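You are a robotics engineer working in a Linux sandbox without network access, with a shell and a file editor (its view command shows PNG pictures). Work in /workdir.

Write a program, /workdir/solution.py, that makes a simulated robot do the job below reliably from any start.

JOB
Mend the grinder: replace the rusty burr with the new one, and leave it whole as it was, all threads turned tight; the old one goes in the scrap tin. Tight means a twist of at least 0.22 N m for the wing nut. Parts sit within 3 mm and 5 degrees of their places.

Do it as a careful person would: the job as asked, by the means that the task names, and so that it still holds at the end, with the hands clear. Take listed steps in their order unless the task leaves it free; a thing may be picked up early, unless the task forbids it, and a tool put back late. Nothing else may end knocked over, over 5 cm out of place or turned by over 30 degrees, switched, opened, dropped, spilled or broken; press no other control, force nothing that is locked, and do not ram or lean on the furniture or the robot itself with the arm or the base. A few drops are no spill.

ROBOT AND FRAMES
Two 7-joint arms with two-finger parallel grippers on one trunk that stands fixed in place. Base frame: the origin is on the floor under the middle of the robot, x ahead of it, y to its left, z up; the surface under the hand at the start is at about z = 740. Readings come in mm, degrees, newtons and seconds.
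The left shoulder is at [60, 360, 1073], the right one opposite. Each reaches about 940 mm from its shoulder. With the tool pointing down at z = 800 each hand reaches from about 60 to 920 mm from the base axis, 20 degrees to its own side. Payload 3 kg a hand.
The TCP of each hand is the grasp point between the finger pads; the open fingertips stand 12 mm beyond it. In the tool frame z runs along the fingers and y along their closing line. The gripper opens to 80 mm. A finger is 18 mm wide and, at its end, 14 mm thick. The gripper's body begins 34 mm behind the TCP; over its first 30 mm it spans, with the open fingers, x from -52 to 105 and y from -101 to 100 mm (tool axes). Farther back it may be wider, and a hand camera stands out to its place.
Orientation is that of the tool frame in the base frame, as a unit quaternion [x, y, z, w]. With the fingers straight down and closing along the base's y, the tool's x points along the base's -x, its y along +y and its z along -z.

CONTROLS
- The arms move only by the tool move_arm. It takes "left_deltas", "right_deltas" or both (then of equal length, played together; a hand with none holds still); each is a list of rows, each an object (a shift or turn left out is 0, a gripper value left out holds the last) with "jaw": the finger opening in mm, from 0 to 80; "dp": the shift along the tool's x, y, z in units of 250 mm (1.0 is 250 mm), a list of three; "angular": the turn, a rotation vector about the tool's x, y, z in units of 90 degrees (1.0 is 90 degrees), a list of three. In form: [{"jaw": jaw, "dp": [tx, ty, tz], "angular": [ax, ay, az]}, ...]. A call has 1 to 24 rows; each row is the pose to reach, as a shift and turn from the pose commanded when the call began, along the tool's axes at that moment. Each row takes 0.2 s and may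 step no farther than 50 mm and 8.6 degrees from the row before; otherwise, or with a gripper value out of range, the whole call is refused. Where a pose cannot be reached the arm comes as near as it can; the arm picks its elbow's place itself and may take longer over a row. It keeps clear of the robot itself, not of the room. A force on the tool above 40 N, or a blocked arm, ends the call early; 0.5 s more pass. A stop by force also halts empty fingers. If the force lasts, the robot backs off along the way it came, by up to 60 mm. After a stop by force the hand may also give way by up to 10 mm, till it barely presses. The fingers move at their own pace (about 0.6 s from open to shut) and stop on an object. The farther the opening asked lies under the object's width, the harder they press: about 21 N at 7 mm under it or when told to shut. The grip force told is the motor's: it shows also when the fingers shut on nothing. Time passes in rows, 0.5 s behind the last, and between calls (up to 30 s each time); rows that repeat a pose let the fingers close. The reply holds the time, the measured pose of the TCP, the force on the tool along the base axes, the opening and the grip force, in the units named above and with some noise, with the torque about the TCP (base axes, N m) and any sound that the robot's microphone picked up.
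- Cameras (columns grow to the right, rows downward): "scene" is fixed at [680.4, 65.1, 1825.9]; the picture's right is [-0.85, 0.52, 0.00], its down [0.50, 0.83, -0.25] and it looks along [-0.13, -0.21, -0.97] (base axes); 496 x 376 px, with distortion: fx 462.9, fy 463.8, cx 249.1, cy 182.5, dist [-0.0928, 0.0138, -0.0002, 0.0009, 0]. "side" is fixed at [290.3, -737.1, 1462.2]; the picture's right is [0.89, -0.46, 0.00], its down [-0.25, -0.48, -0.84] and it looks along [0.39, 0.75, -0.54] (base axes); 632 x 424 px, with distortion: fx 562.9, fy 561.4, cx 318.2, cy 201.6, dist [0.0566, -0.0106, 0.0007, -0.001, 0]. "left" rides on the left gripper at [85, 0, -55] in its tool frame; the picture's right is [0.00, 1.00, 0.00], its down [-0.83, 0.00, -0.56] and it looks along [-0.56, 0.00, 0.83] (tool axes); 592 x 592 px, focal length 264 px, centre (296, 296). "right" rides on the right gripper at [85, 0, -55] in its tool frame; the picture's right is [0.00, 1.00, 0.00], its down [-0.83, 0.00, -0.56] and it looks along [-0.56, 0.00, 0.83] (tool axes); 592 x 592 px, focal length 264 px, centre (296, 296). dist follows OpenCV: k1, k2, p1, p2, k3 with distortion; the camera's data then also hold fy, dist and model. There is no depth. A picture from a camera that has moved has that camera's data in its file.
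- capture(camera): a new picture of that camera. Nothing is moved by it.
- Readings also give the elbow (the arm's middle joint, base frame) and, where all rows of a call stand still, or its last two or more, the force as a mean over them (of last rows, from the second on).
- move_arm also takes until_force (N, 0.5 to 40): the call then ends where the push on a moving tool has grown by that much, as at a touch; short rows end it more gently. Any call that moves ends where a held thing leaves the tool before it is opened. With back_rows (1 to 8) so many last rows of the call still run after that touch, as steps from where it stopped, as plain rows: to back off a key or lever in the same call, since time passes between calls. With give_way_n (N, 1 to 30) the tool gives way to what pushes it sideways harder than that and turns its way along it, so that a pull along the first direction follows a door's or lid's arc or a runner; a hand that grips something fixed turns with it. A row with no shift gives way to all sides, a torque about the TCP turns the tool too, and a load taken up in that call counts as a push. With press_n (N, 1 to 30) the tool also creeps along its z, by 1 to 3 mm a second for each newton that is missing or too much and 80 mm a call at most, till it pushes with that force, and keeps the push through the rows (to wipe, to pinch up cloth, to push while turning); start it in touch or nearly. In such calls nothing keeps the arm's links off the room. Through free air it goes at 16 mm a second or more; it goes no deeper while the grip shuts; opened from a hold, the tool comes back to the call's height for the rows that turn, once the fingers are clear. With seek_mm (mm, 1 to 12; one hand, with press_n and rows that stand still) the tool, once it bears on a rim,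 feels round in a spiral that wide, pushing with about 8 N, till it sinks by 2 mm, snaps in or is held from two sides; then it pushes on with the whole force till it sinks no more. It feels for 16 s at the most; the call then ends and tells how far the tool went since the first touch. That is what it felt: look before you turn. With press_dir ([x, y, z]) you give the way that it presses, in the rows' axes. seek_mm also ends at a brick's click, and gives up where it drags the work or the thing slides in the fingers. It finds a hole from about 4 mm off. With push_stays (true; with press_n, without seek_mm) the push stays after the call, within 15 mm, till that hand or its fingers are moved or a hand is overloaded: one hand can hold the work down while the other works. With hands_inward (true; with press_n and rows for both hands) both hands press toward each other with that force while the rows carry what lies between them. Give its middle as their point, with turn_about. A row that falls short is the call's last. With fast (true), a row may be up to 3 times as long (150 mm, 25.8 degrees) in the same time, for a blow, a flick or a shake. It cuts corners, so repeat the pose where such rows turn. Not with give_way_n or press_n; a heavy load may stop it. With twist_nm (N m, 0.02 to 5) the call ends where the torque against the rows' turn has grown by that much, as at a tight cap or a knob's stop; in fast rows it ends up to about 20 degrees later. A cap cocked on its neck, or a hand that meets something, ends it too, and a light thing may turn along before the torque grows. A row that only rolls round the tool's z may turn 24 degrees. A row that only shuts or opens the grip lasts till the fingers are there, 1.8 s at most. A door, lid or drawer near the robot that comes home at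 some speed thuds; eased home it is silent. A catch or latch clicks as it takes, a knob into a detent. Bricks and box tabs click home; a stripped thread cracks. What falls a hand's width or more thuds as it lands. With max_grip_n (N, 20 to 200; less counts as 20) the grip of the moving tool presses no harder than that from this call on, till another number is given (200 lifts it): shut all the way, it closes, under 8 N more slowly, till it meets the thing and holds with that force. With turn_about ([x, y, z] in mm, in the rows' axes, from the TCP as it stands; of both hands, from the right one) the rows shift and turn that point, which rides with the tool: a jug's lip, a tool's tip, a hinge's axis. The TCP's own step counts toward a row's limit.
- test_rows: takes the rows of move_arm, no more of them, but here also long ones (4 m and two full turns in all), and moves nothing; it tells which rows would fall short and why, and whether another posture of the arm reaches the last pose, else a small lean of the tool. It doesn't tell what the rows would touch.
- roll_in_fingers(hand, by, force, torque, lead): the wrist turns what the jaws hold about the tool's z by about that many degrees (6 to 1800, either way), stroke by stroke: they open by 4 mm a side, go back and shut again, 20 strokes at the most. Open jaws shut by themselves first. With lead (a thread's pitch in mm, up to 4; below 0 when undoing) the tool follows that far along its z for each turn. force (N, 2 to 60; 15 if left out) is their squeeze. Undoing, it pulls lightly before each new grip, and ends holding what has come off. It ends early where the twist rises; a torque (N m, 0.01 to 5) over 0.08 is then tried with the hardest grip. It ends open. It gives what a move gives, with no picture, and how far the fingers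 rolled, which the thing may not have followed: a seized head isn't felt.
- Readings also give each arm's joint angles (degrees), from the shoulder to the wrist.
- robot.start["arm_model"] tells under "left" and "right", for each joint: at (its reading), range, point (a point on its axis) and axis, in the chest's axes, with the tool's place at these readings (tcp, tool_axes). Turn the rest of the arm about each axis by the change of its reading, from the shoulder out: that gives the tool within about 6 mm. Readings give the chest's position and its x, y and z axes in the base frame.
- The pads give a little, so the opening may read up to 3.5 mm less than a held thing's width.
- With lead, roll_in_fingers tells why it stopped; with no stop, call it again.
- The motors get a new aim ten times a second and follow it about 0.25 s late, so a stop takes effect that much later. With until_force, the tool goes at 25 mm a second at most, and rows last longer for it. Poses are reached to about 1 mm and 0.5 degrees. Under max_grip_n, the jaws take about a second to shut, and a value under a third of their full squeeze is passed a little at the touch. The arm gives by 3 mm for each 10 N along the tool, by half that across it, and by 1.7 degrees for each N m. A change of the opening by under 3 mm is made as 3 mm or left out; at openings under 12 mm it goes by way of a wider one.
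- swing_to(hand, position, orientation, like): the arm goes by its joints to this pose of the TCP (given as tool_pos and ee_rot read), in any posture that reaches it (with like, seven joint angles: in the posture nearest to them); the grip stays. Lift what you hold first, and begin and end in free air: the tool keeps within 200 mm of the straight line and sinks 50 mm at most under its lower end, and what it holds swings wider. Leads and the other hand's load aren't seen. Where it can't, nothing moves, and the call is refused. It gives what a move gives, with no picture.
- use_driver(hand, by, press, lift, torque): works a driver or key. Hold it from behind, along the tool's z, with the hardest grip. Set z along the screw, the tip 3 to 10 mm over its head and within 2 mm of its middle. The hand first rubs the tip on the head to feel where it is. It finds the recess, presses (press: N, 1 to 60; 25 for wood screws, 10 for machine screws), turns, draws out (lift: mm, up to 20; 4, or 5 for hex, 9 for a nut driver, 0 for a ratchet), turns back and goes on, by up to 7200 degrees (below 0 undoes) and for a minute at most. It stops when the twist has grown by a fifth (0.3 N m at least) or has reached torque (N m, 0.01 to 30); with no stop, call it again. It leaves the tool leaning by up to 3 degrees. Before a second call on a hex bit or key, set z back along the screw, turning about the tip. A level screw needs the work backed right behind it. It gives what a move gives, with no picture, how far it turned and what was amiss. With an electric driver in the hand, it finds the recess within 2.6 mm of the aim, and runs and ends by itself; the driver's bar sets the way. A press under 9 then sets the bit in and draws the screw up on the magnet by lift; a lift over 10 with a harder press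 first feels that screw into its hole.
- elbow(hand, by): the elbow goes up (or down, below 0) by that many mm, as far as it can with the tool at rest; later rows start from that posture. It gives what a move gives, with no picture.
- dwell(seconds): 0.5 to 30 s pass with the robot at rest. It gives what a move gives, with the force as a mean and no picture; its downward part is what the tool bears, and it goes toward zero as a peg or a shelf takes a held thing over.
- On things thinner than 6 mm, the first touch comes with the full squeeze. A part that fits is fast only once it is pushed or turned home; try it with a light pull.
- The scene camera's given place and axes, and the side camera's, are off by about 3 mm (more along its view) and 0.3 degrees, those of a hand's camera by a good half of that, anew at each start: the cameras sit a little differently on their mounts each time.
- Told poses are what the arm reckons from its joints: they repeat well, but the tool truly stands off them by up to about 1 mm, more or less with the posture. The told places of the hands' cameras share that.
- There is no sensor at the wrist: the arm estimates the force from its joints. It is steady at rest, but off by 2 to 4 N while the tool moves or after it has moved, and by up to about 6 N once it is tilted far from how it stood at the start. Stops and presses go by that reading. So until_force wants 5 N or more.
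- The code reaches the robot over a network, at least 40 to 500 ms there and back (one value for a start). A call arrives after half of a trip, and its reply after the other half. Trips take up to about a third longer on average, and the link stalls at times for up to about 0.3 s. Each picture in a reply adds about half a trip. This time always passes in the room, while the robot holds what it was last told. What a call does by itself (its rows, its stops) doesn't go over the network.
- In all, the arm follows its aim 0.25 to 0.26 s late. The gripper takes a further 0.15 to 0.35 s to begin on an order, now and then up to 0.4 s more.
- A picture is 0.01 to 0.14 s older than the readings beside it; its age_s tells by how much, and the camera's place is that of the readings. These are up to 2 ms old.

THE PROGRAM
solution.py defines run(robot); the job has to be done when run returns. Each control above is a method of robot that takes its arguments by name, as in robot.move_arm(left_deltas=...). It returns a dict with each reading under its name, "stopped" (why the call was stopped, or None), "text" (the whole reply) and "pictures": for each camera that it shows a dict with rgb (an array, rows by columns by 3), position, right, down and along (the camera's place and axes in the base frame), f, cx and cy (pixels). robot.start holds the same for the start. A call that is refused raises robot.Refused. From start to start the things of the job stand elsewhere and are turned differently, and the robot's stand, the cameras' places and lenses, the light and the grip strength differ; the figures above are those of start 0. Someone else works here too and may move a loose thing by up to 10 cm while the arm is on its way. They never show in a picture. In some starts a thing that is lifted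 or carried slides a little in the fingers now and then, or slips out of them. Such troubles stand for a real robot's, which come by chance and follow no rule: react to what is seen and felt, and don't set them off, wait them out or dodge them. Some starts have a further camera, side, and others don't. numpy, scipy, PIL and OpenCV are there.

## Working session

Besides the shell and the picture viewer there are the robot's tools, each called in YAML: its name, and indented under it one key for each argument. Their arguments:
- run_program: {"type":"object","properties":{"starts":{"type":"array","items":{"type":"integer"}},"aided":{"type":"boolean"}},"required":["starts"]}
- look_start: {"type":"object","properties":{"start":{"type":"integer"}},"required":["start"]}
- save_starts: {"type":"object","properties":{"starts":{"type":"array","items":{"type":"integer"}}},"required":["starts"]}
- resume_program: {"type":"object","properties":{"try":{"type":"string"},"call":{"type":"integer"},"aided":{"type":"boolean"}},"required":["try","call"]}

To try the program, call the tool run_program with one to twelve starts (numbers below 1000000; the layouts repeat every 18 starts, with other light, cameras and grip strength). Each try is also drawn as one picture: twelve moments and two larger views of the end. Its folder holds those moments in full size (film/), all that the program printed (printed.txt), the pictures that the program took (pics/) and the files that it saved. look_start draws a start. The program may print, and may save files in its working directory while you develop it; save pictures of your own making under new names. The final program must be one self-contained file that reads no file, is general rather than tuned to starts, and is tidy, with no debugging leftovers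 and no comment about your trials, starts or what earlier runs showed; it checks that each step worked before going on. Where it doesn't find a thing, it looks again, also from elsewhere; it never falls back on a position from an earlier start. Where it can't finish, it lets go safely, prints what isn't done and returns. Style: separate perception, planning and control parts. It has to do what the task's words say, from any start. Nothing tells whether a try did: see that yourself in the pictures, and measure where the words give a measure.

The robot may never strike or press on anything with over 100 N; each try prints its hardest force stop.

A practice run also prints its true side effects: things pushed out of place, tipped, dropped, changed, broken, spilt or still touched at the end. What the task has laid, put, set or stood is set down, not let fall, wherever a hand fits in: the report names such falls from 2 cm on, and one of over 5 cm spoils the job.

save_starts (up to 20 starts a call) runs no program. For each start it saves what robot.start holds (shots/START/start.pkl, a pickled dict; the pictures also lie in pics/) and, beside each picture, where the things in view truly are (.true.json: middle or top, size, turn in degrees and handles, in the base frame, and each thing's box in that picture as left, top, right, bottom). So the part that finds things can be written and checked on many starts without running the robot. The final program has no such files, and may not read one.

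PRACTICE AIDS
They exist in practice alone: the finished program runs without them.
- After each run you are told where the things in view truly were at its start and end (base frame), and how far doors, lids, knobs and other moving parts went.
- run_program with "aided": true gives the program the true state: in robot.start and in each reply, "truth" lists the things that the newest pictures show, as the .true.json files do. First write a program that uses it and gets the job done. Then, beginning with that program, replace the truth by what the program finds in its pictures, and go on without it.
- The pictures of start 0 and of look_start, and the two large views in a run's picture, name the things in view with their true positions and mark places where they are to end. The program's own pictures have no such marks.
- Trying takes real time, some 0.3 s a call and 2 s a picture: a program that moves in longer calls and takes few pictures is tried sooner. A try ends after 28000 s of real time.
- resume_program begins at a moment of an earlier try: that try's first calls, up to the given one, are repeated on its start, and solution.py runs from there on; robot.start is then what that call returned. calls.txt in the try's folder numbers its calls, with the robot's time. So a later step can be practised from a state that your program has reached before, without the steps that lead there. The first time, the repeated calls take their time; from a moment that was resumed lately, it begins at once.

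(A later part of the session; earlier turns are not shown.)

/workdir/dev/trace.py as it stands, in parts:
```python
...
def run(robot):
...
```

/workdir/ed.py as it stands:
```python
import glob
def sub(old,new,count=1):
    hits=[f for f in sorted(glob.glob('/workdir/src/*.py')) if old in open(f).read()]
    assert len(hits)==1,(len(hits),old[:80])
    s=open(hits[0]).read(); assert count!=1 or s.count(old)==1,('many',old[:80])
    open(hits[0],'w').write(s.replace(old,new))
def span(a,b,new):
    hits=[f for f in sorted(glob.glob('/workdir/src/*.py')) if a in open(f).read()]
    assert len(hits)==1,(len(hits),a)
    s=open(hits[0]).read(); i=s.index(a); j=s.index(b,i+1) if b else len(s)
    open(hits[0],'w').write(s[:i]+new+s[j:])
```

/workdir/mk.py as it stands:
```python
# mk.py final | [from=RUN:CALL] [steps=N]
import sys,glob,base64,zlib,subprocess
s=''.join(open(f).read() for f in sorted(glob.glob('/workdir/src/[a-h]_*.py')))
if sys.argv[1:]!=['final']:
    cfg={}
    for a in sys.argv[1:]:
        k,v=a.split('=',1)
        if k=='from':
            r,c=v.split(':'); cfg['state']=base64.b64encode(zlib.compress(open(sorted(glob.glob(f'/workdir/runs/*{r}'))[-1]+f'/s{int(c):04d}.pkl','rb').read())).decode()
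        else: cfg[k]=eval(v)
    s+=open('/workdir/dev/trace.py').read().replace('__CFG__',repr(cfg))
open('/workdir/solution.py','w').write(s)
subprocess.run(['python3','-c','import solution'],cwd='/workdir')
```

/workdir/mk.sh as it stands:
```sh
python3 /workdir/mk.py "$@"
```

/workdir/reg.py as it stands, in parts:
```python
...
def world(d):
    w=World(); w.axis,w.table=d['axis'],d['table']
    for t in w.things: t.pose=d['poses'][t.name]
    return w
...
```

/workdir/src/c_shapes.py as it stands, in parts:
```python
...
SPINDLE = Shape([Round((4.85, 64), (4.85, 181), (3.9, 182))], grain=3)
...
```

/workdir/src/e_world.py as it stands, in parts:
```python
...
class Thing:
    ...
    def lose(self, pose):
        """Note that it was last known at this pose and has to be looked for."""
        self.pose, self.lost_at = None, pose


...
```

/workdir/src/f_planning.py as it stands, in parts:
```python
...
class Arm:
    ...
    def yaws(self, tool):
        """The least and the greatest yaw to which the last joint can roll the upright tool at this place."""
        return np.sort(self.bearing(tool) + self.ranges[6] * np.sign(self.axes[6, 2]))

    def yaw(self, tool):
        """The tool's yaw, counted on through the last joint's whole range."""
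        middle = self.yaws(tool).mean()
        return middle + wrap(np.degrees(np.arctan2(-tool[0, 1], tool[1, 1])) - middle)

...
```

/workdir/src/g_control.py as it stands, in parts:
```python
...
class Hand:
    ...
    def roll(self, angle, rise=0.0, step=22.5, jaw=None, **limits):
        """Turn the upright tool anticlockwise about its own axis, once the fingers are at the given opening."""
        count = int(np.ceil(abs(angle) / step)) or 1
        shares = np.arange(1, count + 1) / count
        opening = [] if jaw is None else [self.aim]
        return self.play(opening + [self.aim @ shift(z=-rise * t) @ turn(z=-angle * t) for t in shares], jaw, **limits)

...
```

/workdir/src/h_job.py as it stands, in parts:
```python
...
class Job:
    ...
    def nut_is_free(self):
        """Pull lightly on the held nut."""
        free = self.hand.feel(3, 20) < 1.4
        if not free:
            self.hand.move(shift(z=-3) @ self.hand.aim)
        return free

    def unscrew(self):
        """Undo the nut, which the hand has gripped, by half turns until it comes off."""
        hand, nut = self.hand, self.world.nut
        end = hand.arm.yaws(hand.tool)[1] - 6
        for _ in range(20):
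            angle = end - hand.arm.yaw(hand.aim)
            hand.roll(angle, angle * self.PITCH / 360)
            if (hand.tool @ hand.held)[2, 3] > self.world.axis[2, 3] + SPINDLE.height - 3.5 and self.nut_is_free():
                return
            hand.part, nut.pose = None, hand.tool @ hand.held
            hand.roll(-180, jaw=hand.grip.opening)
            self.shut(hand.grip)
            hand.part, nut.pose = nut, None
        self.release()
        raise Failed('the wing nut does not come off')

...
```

```bash
cd /workdir && cat > e3.py <<'E'
from ed import *
span('''    def unscrew(self):''','''            hand.part, nut.pose = None, hand.tool @ hand.held''','''    def unscrew(self):
        """Undo the nut, which the hand has gripped, by half turns until a light pull takes it off."""
        def comes_off():
            return (hand.tool @ hand.held)[2, 3] > self.world.axis[2, 3] + SPINDLE.height - 3.5 and self.nut_is_free()

        hand, nut = self.hand, self.world.nut
        if comes_off():
            return
        end = hand.arm.yaws(hand.tool)[1] - 6
        for _ in range(20):
            angle = end - hand.arm.yaw(hand.aim)
            hand.roll(angle, angle * self.PITCH / 360)
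            if comes_off():
                return
''')
E
python3 e3.py; awk 'length>120' src/*.py; grep -n -A26 "def unscrew" src/h_job.py | tail -12; cat > x1.txt <<'E'
print([l for l in job.right.robot.start['text'].split('\n') if not l.startswith(('time','left','right','chest'))])
E
sh mk.sh "exp=open('/workdir/x1.txt').read()"; python3 - <<'E'
L=[l.split() for l in open('/workdir/runs/041_start128/calls.txt')]
L=[l for l in L if l[0].isdigit()]
t=[float(l[1]) for l in L]
print(' '.join(f"{l[0]}:{b-a:.1f}{'' if l[3]=='move_arm' else l[3][0]}" for l,a,b in zip(L[1:],t,t[1:]) if int(l[0])>425))
E
```

```text
489-            hand.roll(-180, jaw=hand.grip.opening)
490-            self.shut(hand.grip)
491-            hand.part, nut.pose = nut, None
492-        self.release()
493-        raise Failed('the wing nut does not come off')
494-
495-    def start_nut(self):
496-        """Set the nut on the spindle and turn it as far as the wrist goes; the thread has to hold it against a pull."""
497-        world, nut = self.world, self.world.nut
498-        self.fetch(nut, world.seat_of(nut))
499-        hand = self.hand
500-        low, high = hand.arm.yaws(world.axis) + [12, -12]
426:5.7 427:4.4 428:1.7 429:1.4 430:2.6 431:2.5 432:0.3c 433:6.4 434:5.5 435:1.4 436:1.3 437:1.4 438:2.3 439:5.4 440:5.3 441:5.4 442:2.3 443:1.6 444:3.3 445:3.1 446:5.3 447:5.8 448:1.9 449:1.6 450:3.5 451:2.9 452:5.8 453:5.3 454:2.0 455:1.5 456:3.4 457:2.8 458:5.4 459:5.4 460:1.9 461:1.5 462:3.4 463:2.9 464:6.2 465:5.3 466:2.0 467:1.6 468:3.1 469:3.0 470:5.3 471:5.4 472:1.9 473:1.6 474:3.4 475:3.2 476:5.3 477:5.8 478:2.0 479:1.5 480:3.4 481:3.0 482:5.7 483:5.4 484:1.9 485:1.6 486:3.3 487:3.0 488:5.4 489:5.4 490:2.0 491:1.5 492:3.3 493:3.0 494:5.4 495:5.4 496:2.0 497:1.5 498:3.4 499:2.9 500:3.5 501:1.4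 502:1.9 503:1.9 504:1.3 505:1.4 506:1.9 507:2.5 508:5.0 509:0.3c 510:1.6 511:4.3 512:0.3c 513:4.5 514:0.3c 515:4.7 516:5.6 517:2.6 518:0.3c 519:1.6 520:4.4 521:0.2c 522:4.3 523:0.3c 524:10.2
```

resume_program:
  try: "041_start128"
  call: 507
  aided: true

```text
start 128: the program ran to its end; ended at 1251 s after 0 calls; force stops 1, the hardest at 40 N; side effects: none; picture: runs/045_start128/film.png
truly, at the start (base frame, mm): burr middle [587.0, -51.0, 746.0], turned 151.0 degrees; grinder runner middle [670.0, -140.0, 861.0], turned -90.0 degrees; grinder bell middle [670.0, -140.0, 841.0], turned -90.0 degrees; grinder crank middle [670.0, -173.0, 916.0], turned -90.0 degrees; brass bush middle [670.0, -140.0, 909.0], turned -90.0 degrees; wing nut middle [670.0, -140.0, 924.0], turned -90.0 degrees; scrap tin top [721.0, 159.0, 744.0], turned -110.0 degrees
truly, at the end (base frame, mm): burr middle [671.0, -140.0, 811.0], turned 60.0 degrees; grinder runner middle [671.0, -140.0, 861.0], turned -92.0 degrees; grinder bell middle [671.0, -139.0, 841.0], turned -87.0 degrees; grinder crank middle [669.0, -173.0, 916.0], turned -93.0 degrees; brass bush middle [671.0, -139.0, 909.0], turned -92.0 degrees; wing nut middle [670.0, -140.0, 924.0], turned -95.0 degrees; rusty burr middle [722.0, 160.0, 750.0], turned -5.0 degrees; scrap tin top [721.0, 159.0, 744.0], turned -110.0 degrees; grinder leaflet middle [964.0, -56.0, 873.0], turned -101.0 degrees; folded teal t-shirt middle [522.0, 755.0, 771.0], turned -89.0 degrees; scrap tin middle [721.0, 159.0, 752.0], turned -110.0 degrees; folded teal t-shirt middle [525.0, 760.0, 750.0], turned -91.0 degrees
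['stops so far: 1, the hardest at 40 N']
```

```bash
cd /workdir && ls runs/042_start136/s*.pkl && cat > x1.txt <<'E'
for h in job.hands: h.aim=h.tool
w.nut.lose(w.nut.pose); job.run()
E
sh mk.sh from=042_start136:14 steps=2 "exp=open('/workdir/x1.txt').read()"
```

```text
runs/042_start136/s0000.pkl
runs/042_start136/s0007.pkl
runs/042_start136/s0014.pkl
runs/042_start136/s0076.pkl
```

resume_program:
  try: "041_start136"
  call: 71
  aided: true

```text
start 136: the program ran to its end; ended at 298 s after 52 calls; force stops 0; side effects: none; picture: runs/046_start136/film.png
truly, at the start (base frame, mm): burr middle [806.0, -142.0, 746.0], turned -36.0 degrees; grinder runner middle [720.0, -190.0, 861.0], turned -90.0 degrees; grinder bell middle [720.0, -190.0, 841.0], turned -90.0 degrees; grinder crank middle [720.0, -223.0, 916.0], turned -90.0 degrees; brass bush middle [720.0, -190.0, 909.0], turned -90.0 degrees; wing nut middle [720.0, -190.0, 924.0], turned -90.0 degrees; scrap tin top [755.0, 93.0, 744.0], turned -80.0 degrees; scrap tin middle [755.0, 93.0, 752.0], turned -80.0 degrees
truly, at the end (base frame, mm): burr middle [806.0, -142.0, 746.0], turned -36.0 degrees; grinder runner middle [720.0, -190.0, 861.0], turned -90.0 degrees; grinder bell middle [720.0, -190.0, 841.0], turned -90.0 degrees; grinder crank middle [720.0, -224.0, 915.0], turned -90.0 degrees; brass bush middle [550.0, -39.0, 744.0], turned -105.0 degrees; wing nut middle [570.0, -360.0, 751.0], turned -45.0 degrees; scrap tin top [755.0, 93.0, 744.0], turned -80.0 degrees; folded teal t-shirt middle [572.0, 705.0, 771.0], turned -89.0 degrees
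Done: the new burr is fitted, the nut is tight and the rusty burr is in the tin.
```

```bash
cd /workdir && rm -rf src_bak5 && cp -r src src_bak5 && sh mk.sh
```

```text
(no output)
```

run_program:
  starts: [139,140,141,142,143,144,145,146,147,148,149,150]
  aided: true

```text
start 139: the program ran to its end; ended at 1176 s after 512 calls; force stops 0; side effects: none; picture: runs/047_start139/film.png
truly, at the start (base frame, mm): burr middle [770.0, -169.0, 746.0], turned 23.0 degrees; grinder runner middle [770.0, -40.0, 861.0], turned -90.0 degrees; grinder bell middle [770.0, -40.0, 841.0], turned -90.0 degrees; grinder crank middle [770.0, -73.0, 916.0], turned -90.0 degrees; brass bush middle [770.0, -40.0, 909.0], turned -90.0 degrees; wing nut middle [770.0, -40.0, 924.0], turned -90.0 degrees; scrap tin top [631.0, 192.0, 744.0], turned -120.0 degrees; scrap tin middle [631.0, 192.0, 752.0], turned -120.0 degrees
truly, at the end (base frame, mm): burr middle [771.0, -40.0, 811.0], turned -21.0 degrees; grinder runner middle [771.0, -39.0, 861.0], turned -92.0 degrees; grinder bell middle [771.0, -39.0, 841.0], turned -78.0 degrees; grinder crank middle [769.0, -72.0, 916.0], turned -93.0 degrees; brass bush middle [771.0, -39.0, 909.0], turned -92.0 degrees; wing nut middle [770.0, -40.0, 924.0], turned 20.0 degrees; rusty burr middle [633.0, 192.0, 750.0], turned -45.0 degrees; scrap tin top [632.0, 192.0, 744.0], turned -120.0 degrees; folded teal t-shirt middle [622.0, 855.0, 771.0], turned -89.0 degrees; folded teal t-shirt middle [625.0, 860.0, 750.0], turned -91.0 degrees
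fit the new burr: the new burr is not where it was
Done: the new burr is fitted, the nut is tight and the rusty burr is in the tin.

start 140: the program ran to its end; ended at 1230 s after 540 calls; force stops 0; side effects: none; picture: runs/047_start140/film.png
truly, at the start (base frame, mm): burr middle [585.0, 32.0, 746.0], turned -63.0 degrees; grinder runner middle [670.0, -140.0, 861.0], turned -90.0 degrees; grinder bell middle [670.0, -140.0, 841.0], turned -90.0 degrees; grinder crank middle [670.0, -173.0, 916.0], turned -90.0 degrees; brass bush middle [670.0, -140.0, 909.0], turned -90.0 degrees; wing nut middle [670.0, -140.0, 924.0], turned -90.0 degrees; scrap tin top [721.0, 58.0, 744.0], turned -82.0 degrees; scrap tin middle [721.0, 58.0, 752.0], turned -82.0 degrees
truly, at the end (base frame, mm): burr middle [670.0, -139.0, 811.0], turned -108.0 degrees; grinder runner middle [671.0, -139.0, 861.0], turned -91.0 degrees; grinder bell middle [671.0, -140.0, 841.0], turned -109.0 degrees; grinder crank middle [670.0, -172.0, 916.0], turned -92.0 degrees; brass bush middle [671.0, -140.0, 909.0], turned -91.0 degrees; wing nut middle [670.0, -140.0, 924.0], turned 27.0 degrees; rusty burr middle [722.0, 59.0, 750.0], turned -38.0 degrees; scrap tin top [721.0, 58.0, 744.0], turned -82.0 degrees; folded teal t-shirt middle [522.0, 755.0, 771.0], turned -89.0 degrees; folded teal t-shirt middle [525.0, 759.0, 750.0], turned -91.0 degrees
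Done: the new burr is fitted, the nut is tight and the rusty burr is in the tin.
withdraw: the hand was held up on its way

start 141: the program ran to its end; ended at 1376 s after 551 calls; force stops 0; side effects: none; picture: runs/047_start141/film.png
truly, at the start (base frame, mm): burr middle [651.0, -131.0, 746.0], turned 151.0 degrees; grinder runner middle [720.0, 10.0, 861.0], turned -90.0 degrees; grinder bell middle [720.0, 10.0, 841.0], turned -90.0 degrees; grinder crank middle [720.0, -23.0, 916.0], turned -90.0 degrees; brass bush middle [720.0, 10.0, 909.0], turned -90.0 degrees; wing nut middle [720.0, 10.0, 924.0], turned -90.0 degrees; scrap tin top [645.0, 279.0, 744.0], turned -102.0 degrees; scrap tin middle [645.0, 279.0, 752.0], turned -102.0 degrees
truly, at the end (base frame, mm): burr middle [720.0, 10.0, 811.0], turned 106.0 degrees; grinder runner middle [720.0, 11.0, 861.0], turned -90.0 degrees; grinder bell middle [721.0, 10.0, 841.0], turned -92.0 degrees; grinder crank middle [720.0, -22.0, 916.0], turned -91.0 degrees; brass bush middle [721.0, 11.0, 909.0], turned -87.0 degrees; wing nut middle [720.0, 10.0, 924.0], turned -85.0 degrees; rusty burr middle [646.0, 281.0, 750.0], turned -10.0 degrees; scrap tin top [645.0, 279.0, 744.0], turned -102.0 degrees; folded teal t-shirt middle [572.0, 905.0, 771.0], turned -89.0 degrees
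put the rusty burr in the tin: the rusty burr slipped
put the rusty burr in the tin: the rusty burr slipped
Done: the new burr is fitted, the nut is tight and the rusty burr is in the tin.

start 142: the program ran to its end; ended at 1164 s after 516 calls; force stops 0; side effects: none; picture: runs/047_start142/film.png
truly, at the start (base frame, mm): burr middle [515.0, -106.0, 746.0], turned 60.0 degrees; grinder runner middle [670.0, -240.0, 861.0], turned -90.0 degrees; grinder bell middle [670.0, -240.0, 841.0], turned -90.0 degrees; grinder crank middle [670.0, -273.0, 916.0], turned -90.0 degrees; brass bush middle [670.0, -240.0, 909.0], turned -90.0 degrees; wing nut middle [670.0, -240.0, 924.0], turned -90.0 degrees; scrap tin top [642.0, -86.0, 744.0], turned 80.0 degrees
truly, at the end (base frame, mm): burr middle [670.0, -239.0, 811.0], turned 39.0 degrees; grinder runner middle [670.0, -239.0, 861.0], turned -90.0 degrees; grinder bell middle [671.0, -240.0, 841.0], turned -86.0 degrees; grinder crank middle [670.0, -272.0, 916.0], turned -91.0 degrees; brass bush middle [671.0, -239.0, 909.0], turned -91.0 degrees; wing nut middle [670.0, -240.0, 924.0], turned 12.0 degrees; rusty burr middle [643.0, -85.0, 750.0], turned -100.0 degrees; scrap tin top [642.0, -86.0, 744.0], turned 80.0 degrees; folded teal t-shirt middle [522.0, 655.0, 771.0], turned -89.0 degrees; folded teal t-shirt middle [525.0, 660.0, 750.0], turned -91.0 degrees
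fit the new burr: the new burr is not where it was
Done: the new burr is fitted, the nut is tight and the rusty burr is in the tin.

start 143: the program ran to its end; ended at 1365 s after 587 calls; force stops 0; side effects: none; picture: runs/047_start143/film.png
truly, at the start (base frame, mm): burr middle [505.0, -163.0, 746.0], turned -54.0 degrees; grinder runner middle [670.0, -190.0, 861.0], turned -90.0 degrees; grinder bell middle [670.0, -190.0, 841.0], turned -90.0 degrees; grinder crank middle [670.0, -223.0, 916.0], turned -90.0 degrees; brass bush middle [670.0, -190.0, 909.0], turned -90.0 degrees; wing nut middle [670.0, -190.0, 924.0], turned -90.0 degrees; scrap tin top [681.0, 18.0, 744.0], turned -179.0 degrees; scrap tin middle [681.0, 18.0, 752.0], turned -179.0 degrees
truly, at the end (base frame, mm): burr middle [670.0, -191.0, 811.0], turned -60.0 degrees; grinder runner middle [670.0, -190.0, 861.0], turned -90.0 degrees; grinder bell middle [670.0, -191.0, 841.0], turned -93.0 degrees; grinder crank middle [670.0, -223.0, 916.0], turned -91.0 degrees; brass bush middle [671.0, -190.0, 909.0], turned -90.0 degrees; wing nut middle [670.0, -190.0, 924.0], turned -71.0 degrees; rusty burr middle [683.0, 20.0, 750.0], turned -89.0 degrees; scrap tin top [681.0, 18.0, 744.0], turned -179.0 degrees; folded teal t-shirt middle [522.0, 705.0, 771.0], turned -89.0 degrees; folded teal t-shirt middle [525.0, 709.0, 750.0], turned -91.0 degrees
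take off the wing nut: the wing nut slipped
fit the new burr: the new burr is not where it was
Done: the new burr is fitted, the nut is tight and the rusty burr is in the tin.

start 144: the program ran to its end; ended at 1495 s after 548 calls; force stops 0; side effects: none; picture: runs/047_start144/film.png
truly, at the start (base frame, mm): burr middle [617.0, -82.0, 746.0], turned 121.0 degrees; grinder runner middle [670.0, -190.0, 861.0], turned -90.0 degrees; grinder bell middle [670.0, -190.0, 841.0], turned -90.0 degrees; grinder crank middle [670.0, -223.0, 916.0], turned -90.0 degrees; brass bush middle [670.0, -190.0, 909.0], turned -90.0 degrees; wing nut middle [670.0, -190.0, 924.0], turned -90.0 degrees; scrap tin top [597.0, 129.0, 744.0], turned -57.0 degrees; scrap tin middle [597.0, 129.0, 752.0], turned -57.0 degrees
truly, at the end (base frame, mm): burr middle [671.0, -190.0, 811.0], turned 59.0 degrees; grinder runner middle [670.0, -189.0, 861.0], turned -90.0 degrees; grinder bell middle [670.0, -189.0, 841.0], turned -88.0 degrees; grinder crank middle [670.0, -222.0, 916.0], turned -91.0 degrees; brass bush middle [671.0, -189.0, 909.0], turned -62.0 degrees; wing nut middle [670.0, -190.0, 924.0], turned 14.0 degrees; rusty burr middle [596.0, 129.0, 750.0], turned -27.0 degrees; scrap tin top [597.0, 129.0, 744.0], turned -57.0 degrees; folded teal t-shirt middle [522.0, 705.0, 771.0], turned -89.0 degrees; folded teal t-shirt middle [525.0, 710.0, 750.0], turned -91.0 degrees
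take off the crank: the crank slipped
fit the bell: the bell slipped
fit the bush: the bush is not where it was
Done: the new burr is fitted, the nut is tight and the rusty burr is in the tin.

start 145: the program ran to its end; ended at 1489 s after 548 calls; force stops 0; side effects: none; picture: runs/047_start145/film.png
truly, at the start (base frame, mm): burr middle [673.0, -58.0, 746.0], turned -116.0 degrees; grinder runner middle [720.0, -190.0, 861.0], turned -90.0 degrees; grinder bell middle [720.0, -190.0, 841.0], turned -90.0 degrees; grinder crank middle [720.0, -223.0, 916.0], turned -90.0 degrees; brass bush middle [720.0, -190.0, 909.0], turned -90.0 degrees; wing nut middle [720.0, -190.0, 924.0], turned -90.0 degrees; scrap tin top [660.0, 108.0, 744.0], turned -93.0 degrees; scrap tin middle [660.0, 108.0, 752.0], turned -93.0 degrees
truly, at the end (base frame, mm): burr middle [721.0, -190.0, 811.0], turned -165.0 degrees; grinder runner middle [720.0, -190.0, 861.0], turned -93.0 degrees; grinder bell middle [720.0, -190.0, 841.0], turned -95.0 degrees; grinder crank middle [719.0, -223.0, 916.0], turned -93.0 degrees; brass bush middle [721.0, -190.0, 909.0], turned -88.0 degrees; wing nut middle [720.0, -190.0, 924.0], turned 17.0 degrees; rusty burr middle [663.0, 108.0, 750.0], turned -34.0 degrees; scrap tin top [662.0, 108.0, 744.0], turned -93.0 degrees; folded teal t-shirt middle [572.0, 705.0, 771.0], turned -89.0 degrees; folded teal t-shirt middle [575.0, 709.0, 750.0], turned -91.0 degrees
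fit the runner: the runner is not where it was
fit the runner: the runner slipped
screw the wing nut tight: the wing nut slipped
Done: the new burr is fitted, the nut is tight and the rusty burr is in the tin.

start 146: the program ran to its end; ended at 1389 s after 573 calls; force stops 0; side effects: none; picture: runs/047_start146/film.png
truly, at the start (base frame, mm): burr middle [587.0, -51.0, 746.0], turned 151.0 degrees; grinder runner middle [670.0, -140.0, 861.0], turned -90.0 degrees; grinder bell middle [670.0, -140.0, 841.0], turned -90.0 degrees; grinder crank middle [670.0, -173.0, 916.0], turned -90.0 degrees; brass bush middle [670.0, -140.0, 909.0], turned -90.0 degrees; wing nut middle [670.0, -140.0, 924.0], turned -90.0 degrees; scrap tin top [721.0, 159.0, 744.0], turned -111.0 degrees
truly, at the end (base frame, mm): burr middle [671.0, -141.0, 811.0], turned 136.0 degrees; grinder runner middle [671.0, -139.0, 861.0], turned -91.0 degrees; grinder bell middle [670.0, -140.0, 841.0], turned 126.0 degrees; grinder crank middle [670.0, -172.0, 916.0], turned -91.0 degrees; brass bush middle [671.0, -140.0, 909.0], turned -104.0 degrees; wing nut middle [670.0, -140.0, 924.0], turned 13.0 degrees; rusty burr middle [722.0, 160.0, 750.0], turned -80.0 degrees; scrap tin top [721.0, 159.0, 744.0], turned -111.0 degrees; folded teal t-shirt middle [522.0, 755.0, 771.0], turned -89.0 degrees; folded teal t-shirt middle [525.0, 759.0, 750.0], turned -91.0 degrees
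fit the bell: the bell slipped
fit the bell: the bell slipped
Done: the new burr is fitted, the nut is tight and the rusty burr is in the tin.

start 147: the program ran to its end; ended at 1154 s after 498 calls; force stops 0; side effects: none; picture: runs/047_start147/film.png
truly, at the start (base frame, mm): burr middle [660.0, -1.0, 746.0], turned 137.0 degrees; grinder runner middle [670.0, -140.0, 861.0], turned -90.0 degrees; grinder bell middle [670.0, -140.0, 841.0], turned -90.0 degrees; grinder crank middle [670.0, -173.0, 916.0], turned -90.0 degrees; brass bush middle [670.0, -140.0, 909.0], turned -90.0 degrees; wing nut middle [670.0, -140.0, 924.0], turned -90.0 degrees; scrap tin top [669.0, 148.0, 744.0], turned -56.0 degrees; scrap tin middle [669.0, 148.0, 752.0], turned -56.0 degrees
truly, at the end (base frame, mm): burr middle [670.0, -140.0, 811.0], turned 136.0 degrees; grinder runner middle [670.0, -139.0, 861.0], turned -90.0 degrees; grinder bell middle [671.0, -141.0, 841.0], turned -86.0 degrees; grinder crank middle [670.0, -172.0, 916.0], turned -91.0 degrees; brass bush middle [671.0, -140.0, 909.0], turned -92.0 degrees; wing nut middle [670.0, -140.0, 924.0], turned 24.0 degrees; rusty burr middle [669.0, 147.0, 750.0], turned -87.0 degrees; scrap tin top [669.0, 148.0, 744.0], turned -56.0 degrees; folded teal t-shirt middle [522.0, 755.0, 771.0], turned -89.0 degrees; folded teal t-shirt middle [525.0, 759.0, 750.0], turned -91.0 degrees
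Done: the new burr is fitted, the nut is tight and the rusty burr is in the tin.

start 148: the program ran to its end; ended at 1197 s after 519 calls; force stops 0; side effects: none; picture: runs/047_start148/film.png
truly, at the start (base frame, mm): burr middle [696.0, -278.0, 746.0], turned 20.0 degrees; grinder runner middle [720.0, -90.0, 861.0], turned -90.0 degrees; grinder bell middle [720.0, -90.0, 841.0], turned -90.0 degrees; grinder crank middle [720.0, -123.0, 916.0], turned -90.0 degrees; brass bush middle [720.0, -90.0, 909.0], turned -90.0 degrees; wing nut middle [720.0, -90.0, 924.0], turned -90.0 degrees; scrap tin top [600.0, 115.0, 744.0], turned 24.0 degrees
truly, at the end (base frame, mm): burr middle [720.0, -89.0, 811.0], turned 6.0 degrees; grinder runner middle [720.0, -89.0, 861.0], turned -90.0 degrees; grinder bell middle [720.0, -90.0, 841.0], turned -98.0 degrees; grinder crank middle [720.0, -122.0, 916.0], turned -90.0 degrees; brass bush middle [721.0, -89.0, 909.0], turned -91.0 degrees; wing nut middle [720.0, -90.0, 924.0], turned 117.0 degrees; rusty burr middle [599.0, 115.0, 750.0], turned -21.0 degrees; scrap tin top [600.0, 115.0, 744.0], turned 24.0 degrees; folded teal t-shirt middle [572.0, 805.0, 771.0], turned -89.0 degrees; folded teal t-shirt middle [575.0, 810.0, 750.0], turned -91.0 degrees
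Done: the new burr is fitted, the nut is tight and the rusty burr is in the tin.

start 149: the program ran to its end; ended at 1310 s after 496 calls; force stops 0; side effects: none; picture: runs/047_start149/film.png
truly, at the start (base frame, mm): burr middle [787.0, -151.0, 746.0], turned 124.0 degrees; grinder runner middle [670.0, -140.0, 861.0], turned -90.0 degrees; grinder bell middle [670.0, -140.0, 841.0], turned -90.0 degrees; grinder crank middle [670.0, -173.0, 916.0], turned -90.0 degrees; brass bush middle [670.0, -140.0, 909.0], turned -90.0 degrees; wing nut middle [670.0, -140.0, 924.0], turned -90.0 degrees; scrap tin top [746.0, 172.0, 744.0], turned -128.0 degrees; scrap tin middle [746.0, 172.0, 752.0], turned -128.0 degrees
truly, at the end (base frame, mm): burr middle [671.0, -140.0, 811.0], turned 96.0 degrees; grinder runner middle [670.0, -139.0, 861.0], turned -91.0 degrees; grinder bell middle [670.0, -140.0, 841.0], turned -100.0 degrees; grinder crank middle [670.0, -172.0, 916.0], turned -91.0 degrees; brass bush middle [671.0, -139.0, 909.0], turned -92.0 degrees; wing nut middle [670.0, -140.0, 924.0], turned 26.0 degrees; rusty burr middle [747.0, 173.0, 750.0], turned -68.0 degrees; scrap tin top [746.0, 172.0, 744.0], turned -128.0 degrees; folded teal t-shirt middle [522.0, 755.0, 771.0], turned -89.0 degrees; folded teal t-shirt middle [525.0, 760.0, 750.0], turned -91.0 degrees
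Done: the new burr is fitted, the nut is tight and the rusty burr is in the tin.

start 150: the program ran to its end; ended at 1266 s after 531 calls; force stops 0; side effects: none; picture: runs/047_start150/film.png
truly, at the start (base frame, mm): burr middle [532.0, -215.0, 746.0], turned 25.0 degrees; grinder runner middle [670.0, -190.0, 861.0], turned -90.0 degrees; grinder bell middle [670.0, -190.0, 841.0], turned -90.0 degrees; grinder crank middle [670.0, -223.0, 916.0], turned -90.0 degrees; brass bush middle [670.0, -190.0, 909.0], turned -90.0 degrees; wing nut middle [670.0, -190.0, 924.0], turned -90.0 degrees; scrap tin top [776.0, 107.0, 744.0], turned -89.0 degrees
truly, at the end (base frame, mm): burr middle [670.0, -189.0, 811.0], turned 39.0 degrees; grinder runner middle [670.0, -189.0, 861.0], turned -90.0 degrees; grinder bell middle [670.0, -190.0, 841.0], turned -90.0 degrees; grinder crank middle [670.0, -222.0, 916.0], turned -91.0 degrees; brass bush middle [671.0, -189.0, 909.0], turned -91.0 degrees; wing nut middle [670.0, -190.0, 924.0], turned 14.0 degrees; rusty burr middle [776.0, 108.0, 750.0], turned -59.0 degrees; scrap tin top [776.0, 107.0, 744.0], turned -89.0 degrees; folded teal t-shirt middle [522.0, 705.0, 771.0], turned -89.0 degrees; folded teal t-shirt middle [525.0, 710.0, 750.0], turned -91.0 degrees
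fit the bell: the hand was held up on its way
Done: the new burr is fitted, the nut is tight and the rusty burr is in the tin.
```

```bash
cd /workdir && for s in 139 141 143 145 148; do echo -n "$s: "; grep "tighten_nut r" runs/047_start$s/log.txt | tail -10 | sed -E 's/.*\] y(-?[0-9]+) .*Tz (-?[0-9.]+) J.*/\1:\2/' | tr '\n' ' '; echo; done; grep -B3 "TROUBLE the hand was held" runs/047_start150/log.txt | sed 's/  */ /g' | cut -c1-190; grep -h "STOP" runs/04[07]*/log.txt | grep -v -E "torque grew|held thing left" | cut -c1-160
```

```text
139: -84:-0.07 -60:-0.15 120:0.08 99:0.22 15:0.09 -26:0.49 -29:0.63 -31:0.69 -13:0.08 -13:-0.07 
141: 126:0.13 105:0.06 53:0.27 50:-0.07 47:0.26 45:0.56 42:0.68 39:0.86 58:-0.05 58:-0.09 
143: 90:-0.01 74:0.11 71:0.01 69:0.36 66:0.71 63:0.52 61:0.92 58:1.11 76:-0.07 76:-0.09 
145: 90:0.0 5:-0.05 -22:0.33 -26:-0.08 -29:0.02 -31:0.41 -34:0.65 -37:0.69 -18:-0.01 -18:-0.11 
148: 82:0.56 78:0.03 76:0.07 73:0.07 69:0.09 67:0.14 65:0.84 63:1.11 80:-0.03 80:-0.03 
c319 729s fit.fetch.take r [531. 159.9 833.1] y119 l45 e [-4. 0.9 3.7] gap 74.9 F [ 1.5 -1.2 0. ] Tz 0.06 J15,49,30,95,36,40,-112 
c321 735s fit.fetch.take r [531.1 160.1 814.1] y119 l45 e [-3.9 1.1 4.4] gap 74.9 F [ 0.5 -0.6 -0.3] Tz 0.27 J15,52,30,94,36,39,-113 {'until_force': 8} 
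c323 738s fit.fetch.take r [526.4 160.3 817.6] y119 l45 e [-4.5 0.7 4.2] gap 74.9 F [-0.5 -0.9 -1.3] Tz -0.08 J15,51,31,95,36,39,-113 
c323 738s TROUBLE the hand was held up on its way
```

```bash
cd /workdir && sh mk.sh final && cp solution.py solution_048.py && grep -c "" solution.py && tail -4 solution.py && grep -n -i -E "trial|start [0-9]|earlier run|debug|_CFG|pickle" solution.py
```

```text
1885


def run(robot):
    Job(robot).run()
1106:        trials = [(cost + penalty + 5 * index, margin, hand, grip, tool) for cost, grip, tool in options
1108:        for _, margin, hand, grip, tool in sorted(trials, key=lambda trial: trial[0]):
```

run_program:
  starts: [151,152,153,154,155,156,157,158,159,160,161,162]

```text
start 151: the program ran to its end; ended at 1380 s after 513 calls; force stops 0; side effects: none; picture: runs/048_start151/film.png
truly, at the start (base frame, mm): burr middle [567.0, -90.0, 746.0], turned 137.0 degrees; grinder runner middle [720.0, -190.0, 861.0], turned -90.0 degrees; grinder bell middle [720.0, -190.0, 841.0], turned -90.0 degrees; grinder crank middle [720.0, -223.0, 916.0], turned -90.0 degrees; brass bush middle [720.0, -190.0, 909.0], turned -90.0 degrees; wing nut middle [720.0, -190.0, 924.0], turned -90.0 degrees; scrap tin top [677.0, 141.0, 744.0], turned -94.0 degrees; scrap tin middle [677.0, 141.0, 752.0], turned -94.0 degrees
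truly, at the end (base frame, mm): burr middle [720.0, -189.0, 811.0], turned 91.0 degrees; grinder runner middle [721.0, -189.0, 861.0], turned -90.0 degrees; grinder bell middle [720.0, -190.0, 841.0], turned -91.0 degrees; grinder crank middle [720.0, -222.0, 916.0], turned -91.0 degrees; brass bush middle [721.0, -190.0, 909.0], turned -92.0 degrees; wing nut middle [720.0, -190.0, 924.0], turned -40.0 degrees; rusty burr middle [679.0, 141.0, 750.0], turned 26.0 degrees; scrap tin top [677.0, 141.0, 744.0], turned -94.0 degrees; folded teal t-shirt middle [572.0, 705.0, 771.0], turned -89.0 degrees; folded teal t-shirt middle [575.0, 709.0, 750.0], turned -91.0 degrees
Done: the new burr is fitted, the nut is tight and the rusty burr is in the tin.

start 152: the program ran to its end; ended at 1401 s after 533 calls; force stops 0; side effects: none; picture: runs/048_start152/film.png
truly, at the start (base frame, mm): burr middle [625.0, -137.0, 746.0], turned 144.0 degrees; grinder runner middle [720.0, 10.0, 861.0], turned -90.0 degrees; grinder bell middle [720.0, 10.0, 841.0], turned -90.0 degrees; grinder crank middle [720.0, -23.0, 916.0], turned -90.0 degrees; brass bush middle [720.0, 10.0, 909.0], turned -90.0 degrees; wing nut middle [720.0, 10.0, 924.0], turned -90.0 degrees; scrap tin top [661.0, 217.0, 744.0], turned -109.0 degrees; scrap tin middle [661.0, 217.0, 752.0], turned -109.0 degrees
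truly, at the end (base frame, mm): burr middle [721.0, 10.0, 811.0], turned 99.0 degrees; grinder runner middle [720.0, 10.0, 861.0], turned -90.0 degrees; grinder bell middle [720.0, 11.0, 841.0], turned -89.0 degrees; grinder crank middle [720.0, -22.0, 916.0], turned -91.0 degrees; brass bush middle [721.0, 10.0, 909.0], turned -91.0 degrees; wing nut middle [720.0, 10.0, 924.0], turned 32.0 degrees; rusty burr middle [663.0, 218.0, 750.0], turned -3.0 degrees; scrap tin top [661.0, 217.0, 744.0], turned -109.0 degrees; folded teal t-shirt middle [572.0, 905.0, 771.0], turned -89.0 degrees
put the rusty burr in the tin: the hand was held up on its way
Done: the new burr is fitted, the nut is tight and the rusty burr is in the tin.

start 153: the program ran to its end; ended at 1294 s after 514 calls; force stops 0; side effects: none; picture: runs/048_start153/film.png
truly, at the start (base frame, mm): burr middle [748.0, 0.0, 746.0], turned -33.0 degrees; grinder runner middle [770.0, -140.0, 861.0], turned -90.0 degrees; grinder bell middle [770.0, -140.0, 841.0], turned -90.0 degrees; grinder crank middle [770.0, -173.0, 916.0], turned -90.0 degrees; brass bush middle [770.0, -140.0, 909.0], turned -90.0 degrees; wing nut middle [770.0, -140.0, 924.0], turned -90.0 degrees; scrap tin top [759.0, 181.0, 744.0], turned -80.0 degrees
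truly, at the end (base frame, mm): burr middle [770.0, -140.0, 811.0], turned -35.0 degrees; grinder runner middle [769.0, -139.0, 861.0], turned -91.0 degrees; grinder bell middle [770.0, -140.0, 841.0], turned -84.0 degrees; grinder crank middle [769.0, -172.0, 916.0], turned -91.0 degrees; brass bush middle [771.0, -139.0, 909.0], turned -91.0 degrees; wing nut middle [770.0, -140.0, 924.0], turned 19.0 degrees; rusty burr middle [759.0, 186.0, 750.0], turned -49.0 degrees; scrap tin top [760.0, 181.0, 744.0], turned -80.0 degrees; folded teal t-shirt middle [622.0, 755.0, 771.0], turned -89.0 degrees; folded teal t-shirt middle [625.0, 760.0, 750.0], turned -91.0 degrees
Done: the new burr is fitted, the nut is tight and the rusty burr is in the tin.

start 154: the program ran to its end; ended at 1253 s after 505 calls; force stops 0; side effects: none; picture: runs/048_start154/film.png
truly, at the start (base frame, mm): burr middle [806.0, -142.0, 746.0], turned -36.0 degrees; grinder runner middle [720.0, -190.0, 861.0], turned -90.0 degrees; grinder bell middle [720.0, -190.0, 841.0], turned -90.0 degrees; grinder crank middle [720.0, -223.0, 916.0], turned -90.0 degrees; brass bush middle [720.0, -190.0, 909.0], turned -90.0 degrees; wing nut middle [720.0, -190.0, 924.0], turned -90.0 degrees; scrap tin top [755.0, 93.0, 744.0], turned -80.0 degrees
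truly, at the end (base frame, mm): burr middle [721.0, -190.0, 811.0], turned -6.0 degrees; grinder runner middle [720.0, -190.0, 861.0], turned -91.0 degrees; grinder bell middle [720.0, -190.0, 841.0], turned -100.0 degrees; grinder crank middle [720.0, -223.0, 916.0], turned -91.0 degrees; brass bush middle [721.0, -189.0, 909.0], turned -90.0 degrees; wing nut middle [720.0, -190.0, 924.0], turned 19.0 degrees; rusty burr middle [758.0, 91.0, 750.0], turned -50.0 degrees; scrap tin top [756.0, 94.0, 744.0], turned -80.0 degrees; folded teal t-shirt middle [572.0, 705.0, 771.0], turned -89.0 degrees; folded teal t-shirt middle [575.0, 710.0, 750.0], turned -91.0 degrees
Done: the new burr is fitted, the nut is tight and the rusty burr is in the tin.

start 155: the program ran to its end; ended at 1188 s after 514 calls; force stops 0; side effects: none; picture: runs/048_start155/film.png
truly, at the start (base frame, mm): burr middle [611.0, -138.0, 746.0], turned -69.0 degrees; grinder runner middle [820.0, -140.0, 861.0], turned -90.0 degrees; grinder bell middle [820.0, -140.0, 841.0], turned -90.0 degrees; grinder crank middle [820.0, -173.0, 916.0], turned -90.0 degrees; brass bush middle [820.0, -140.0, 909.0], turned -90.0 degrees; wing nut middle [820.0, -140.0, 924.0], turned -90.0 degrees; scrap tin top [756.0, -2.0, 744.0], turned -169.0 degrees
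truly, at the end (base frame, mm): burr middle [821.0, -140.0, 811.0], turned -114.0 degrees; grinder runner middle [820.0, -139.0, 861.0], turned -91.0 degrees; grinder bell middle [821.0, -140.0, 841.0], turned -84.0 degrees; grinder crank middle [820.0, -172.0, 916.0], turned -91.0 degrees; brass bush middle [821.0, -140.0, 909.0], turned 178.0 degrees; wing nut middle [820.0, -140.0, 924.0], turned 18.0 degrees; rusty burr middle [755.0, -1.0, 750.0], turned -4.0 degrees; scrap tin top [756.0, -2.0, 744.0], turned -169.0 degrees; folded teal t-shirt middle [672.0, 755.0, 771.0], turned -89.0 degrees; folded teal t-shirt middle [675.0, 759.0, 750.0], turned -91.0 degrees
screw the wing nut tight: the wing nut is not where it was
Done: the new burr is fitted, the nut is tight and the rusty burr is in the tin.

start 156: the program ran to its end; ended at 1254 s after 499 calls; force stops 0; side effects: none; picture: runs/048_start156/film.png
truly, at the start (base frame, mm): burr middle [607.0, -71.0, 746.0], turned 165.0 degrees; grinder runner middle [670.0, -190.0, 861.0], turned -90.0 degrees; grinder bell middle [670.0, -190.0, 841.0], turned -90.0 degrees; grinder crank middle [670.0, -223.0, 916.0], turned -90.0 degrees; brass bush middle [670.0, -190.0, 909.0], turned -90.0 degrees; wing nut middle [670.0, -190.0, 924.0], turned -90.0 degrees; scrap tin top [775.0, 82.0, 744.0], turned -65.0 degrees
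truly, at the end (base frame, mm): burr middle [670.0, -189.0, 811.0], turned 165.0 degrees; grinder runner middle [670.0, -189.0, 861.0], turned -90.0 degrees; grinder bell middle [670.0, -191.0, 841.0], turned -81.0 degrees; grinder crank middle [670.0, -222.0, 916.0], turned -91.0 degrees; brass bush middle [671.0, -190.0, 909.0], turned -92.0 degrees; wing nut middle [670.0, -190.0, 924.0], turned 18.0 degrees; rusty burr middle [777.0, 82.0, 750.0], turned -65.0 degrees; scrap tin top [776.0, 82.0, 744.0], turned -65.0 degrees; folded teal t-shirt middle [522.0, 705.0, 771.0], turned -89.0 degrees; folded teal t-shirt middle [525.0, 709.0, 750.0], turned -91.0 degrees
Done: the new burr is fitted, the nut is tight and the rusty burr is in the tin.

start 157: the program ran to its end; ended at 1178 s after 520 calls; force stops 0; side effects: none; picture: runs/048_start157/film.png
truly, at the start (base frame, mm): burr middle [770.0, -169.0, 746.0], turned 23.0 degrees; grinder runner middle [770.0, -40.0, 861.0], turned -90.0 degrees; grinder bell middle [770.0, -40.0, 841.0], turned -90.0 degrees; grinder crank middle [770.0, -73.0, 916.0], turned -90.0 degrees; brass bush middle [770.0, -40.0, 909.0], turned -90.0 degrees; wing nut middle [770.0, -40.0, 924.0], turned -90.0 degrees; scrap tin top [631.0, 192.0, 744.0], turned -120.0 degrees
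truly, at the end (base frame, mm): burr middle [770.0, -40.0, 811.0], turned 8.0 degrees; grinder runner middle [770.0, -39.0, 861.0], turned -90.0 degrees; grinder bell middle [771.0, -40.0, 841.0], turned -80.0 degrees; grinder crank middle [770.0, -72.0, 916.0], turned -91.0 degrees; brass bush middle [771.0, -39.0, 909.0], turned -92.0 degrees; wing nut middle [770.0, -40.0, 924.0], turned 27.0 degrees; rusty burr middle [630.0, 192.0, 750.0], turned -119.0 degrees; scrap tin top [631.0, 192.0, 744.0], turned -120.0 degrees; folded teal t-shirt middle [625.0, 860.0, 750.0], turned -91.0 degrees
Done: the new burr is fitted, the nut is tight and the rusty burr is in the tin.

start 158: the program ran to its end; ended at 1512 s after 602 calls; force stops 0; side effects: none; picture: runs/048_start158/film.png
truly, at the start (base frame, mm): burr middle [585.0, 32.0, 746.0], turned -63.0 degrees; grinder runner middle [670.0, -140.0, 861.0], turned -90.0 degrees; grinder bell middle [670.0, -140.0, 841.0], turned -90.0 degrees; grinder crank middle [670.0, -173.0, 916.0], turned -90.0 degrees; brass bush middle [670.0, -140.0, 909.0], turned -90.0 degrees; wing nut middle [670.0, -140.0, 924.0], turned -90.0 degrees; scrap tin top [721.0, 58.0, 744.0], turned -82.0 degrees
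truly, at the end (base frame, mm): burr middle [671.0, -139.0, 811.0], turned -93.0 degrees; grinder runner middle [670.0, -139.0, 861.0], turned -94.0 degrees; grinder bell middle [670.0, -140.0, 841.0], turned -123.0 degrees; grinder crank middle [667.0, -172.0, 916.0], turned -95.0 degrees; brass bush middle [671.0, -139.0, 909.0], turned -95.0 degrees; wing nut middle [670.0, -140.0, 924.0], turned 23.0 degrees; rusty burr middle [722.0, 59.0, 750.0], turned -38.0 degrees; scrap tin top [721.0, 58.0, 744.0], turned -82.0 degrees; folded teal t-shirt middle [522.0, 755.0, 771.0], turned -89.0 degrees; folded teal t-shirt middle [525.0, 760.0, 750.0], turned -91.0 degrees
check the work: the crank is not seen in its place
check the work: the crank is not seen in its place
check the work: the crank is not seen in its place
check the work: the crank is not seen in its place
check the work: the crank is not seen in its place
check the work: the crank is not seen in its place
check the work: the crank is not seen in its place
check the work: the crank is not seen in its place
check the work: the crank is not seen in its place
check the work: the crank is not seen in its place
Stopped: could not check the work. Not done: check the work.

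start 159: the program ran to its end; ended at 1268 s after 494 calls; force stops 0; side effects: none; picture: runs/048_start159/film.png
truly, at the start (base frame, mm): burr middle [651.0, -131.0, 746.0], turned 151.0 degrees; grinder runner middle [720.0, 10.0, 861.0], turned -90.0 degrees; grinder bell middle [720.0, 10.0, 841.0], turned -90.0 degrees; grinder crank middle [720.0, -23.0, 916.0], turned -90.0 degrees; brass bush middle [720.0, 10.0, 909.0], turned -90.0 degrees; wing nut middle [720.0, 10.0, 924.0], turned -90.0 degrees; scrap tin top [645.0, 279.0, 744.0], turned -102.0 degrees; scrap tin middle [645.0, 279.0, 752.0], turned -102.0 degrees
truly, at the end (base frame, mm): burr middle [720.0, 11.0, 811.0], turned 104.0 degrees; grinder runner middle [719.0, 11.0, 861.0], turned -91.0 degrees; grinder bell middle [720.0, 10.0, 841.0], turned -80.0 degrees; grinder crank middle [719.0, -22.0, 916.0], turned -92.0 degrees; brass bush middle [721.0, 10.0, 909.0], turned -89.0 degrees; wing nut middle [720.0, 10.0, 924.0], turned 31.0 degrees; rusty burr middle [646.0, 280.0, 750.0], turned 3.0 degrees; scrap tin top [645.0, 279.0, 744.0], turned -102.0 degrees; folded teal t-shirt middle [572.0, 905.0, 771.0], turned -89.0 degrees
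Done: the new burr is fitted, the nut is tight and the rusty burr is in the tin.

start 160: the program ran to its end; ended at 1336 s after 509 calls; force stops 0; side effects: none; picture: runs/048_start160/film.png
truly, at the start (base frame, mm): burr middle [515.0, -106.0, 746.0], turned 60.0 degrees; grinder runner middle [670.0, -240.0, 861.0], turned -90.0 degrees; grinder bell middle [670.0, -240.0, 841.0], turned -90.0 degrees; grinder crank middle [670.0, -273.0, 916.0], turned -90.0 degrees; brass bush middle [670.0, -240.0, 909.0], turned -90.0 degrees; wing nut middle [670.0, -240.0, 924.0], turned -90.0 degrees; scrap tin top [642.0, -86.0, 744.0], turned 80.0 degrees
truly, at the end (base frame, mm): burr middle [670.0, -240.0, 811.0], turned 60.0 degrees; grinder runner middle [670.0, -239.0, 861.0], turned -90.0 degrees; grinder bell middle [670.0, -241.0, 841.0], turned -100.0 degrees; grinder crank middle [670.0, -272.0, 916.0], turned -90.0 degrees; brass bush middle [671.0, -240.0, 909.0], turned -91.0 degrees; wing nut middle [670.0, -240.0, 924.0], turned 14.0 degrees; rusty burr middle [642.0, -84.0, 750.0], turned -100.0 degrees; scrap tin top [642.0, -86.0, 744.0], turned 80.0 degrees; folded teal t-shirt middle [522.0, 655.0, 771.0], turned -89.0 degrees; folded teal t-shirt middle [525.0, 659.0, 750.0], turned -91.0 degrees
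Done: the new burr is fitted, the nut is tight and the rusty burr is in the tin.

start 161: the program ran to its end; ended at 1234 s after 500 calls; force stops 0; side effects: none; picture: runs/048_start161/film.png
truly, at the start (base frame, mm): burr middle [505.0, -162.0, 746.0], turned -54.0 degrees; grinder runner middle [670.0, -190.0, 861.0], turned -90.0 degrees; grinder bell middle [670.0, -190.0, 841.0], turned -90.0 degrees; grinder crank middle [670.0, -223.0, 916.0], turned -90.0 degrees; brass bush middle [670.0, -190.0, 909.0], turned -90.0 degrees; wing nut middle [670.0, -190.0, 924.0], turned -90.0 degrees; scrap tin top [681.0, 18.0, 744.0], turned -179.0 degrees; scrap tin middle [681.0, 18.0, 752.0], turned -179.0 degrees
truly, at the end (base frame, mm): burr middle [670.0, -189.0, 811.0], turned -112.0 degrees; grinder runner middle [670.0, -189.0, 861.0], turned -90.0 degrees; grinder bell middle [670.0, -190.0, 841.0], turned -92.0 degrees; grinder crank middle [670.0, -222.0, 916.0], turned -90.0 degrees; brass bush middle [671.0, -189.0, 909.0], turned -91.0 degrees; wing nut middle [670.0, -190.0, 924.0], turned 19.0 degrees; rusty burr middle [681.0, 20.0, 750.0], turned -57.0 degrees; scrap tin top [681.0, 18.0, 744.0], turned -179.0 degrees
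fit the runner: the runner is not where it was
Done: the new burr is fitted, the nut is tight and the rusty burr is in the tin.

start 162: the program ran to its end; ended at 1221 s after 524 calls; force stops 0; side effects: none; picture: runs/048_start162/film.png
truly, at the start (base frame, mm): burr middle [617.0, -82.0, 746.0], turned 121.0 degrees; grinder runner middle [670.0, -190.0, 861.0], turned -90.0 degrees; grinder bell middle [670.0, -190.0, 841.0], turned -90.0 degrees; grinder crank middle [670.0, -223.0, 916.0], turned -90.0 degrees; brass bush middle [670.0, -190.0, 909.0], turned -90.0 degrees; wing nut middle [670.0, -190.0, 924.0], turned -90.0 degrees; scrap tin top [597.0, 129.0, 744.0], turned -57.0 degrees
truly, at the end (base frame, mm): burr middle [671.0, -190.0, 811.0], turned -179.0 degrees; grinder runner middle [670.0, -189.0, 861.0], turned -89.0 degrees; grinder bell middle [671.0, -190.0, 841.0], turned -85.0 degrees; grinder crank middle [670.0, -222.0, 916.0], turned -90.0 degrees; brass bush middle [671.0, -189.0, 909.0], turned -92.0 degrees; wing nut middle [670.0, -190.0, 924.0], turned 78.0 degrees; rusty burr middle [596.0, 130.0, 750.0], turned -12.0 degrees; scrap tin top [597.0, 129.0, 744.0], turned -57.0 degrees; folded teal t-shirt middle [522.0, 705.0, 771.0], turned -89.0 degrees; folded teal t-shirt middle [525.0, 710.0, 750.0], turned -91.0 degrees
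Done: the new burr is fitted, the nut is tight and the rusty burr is in the tin.
```

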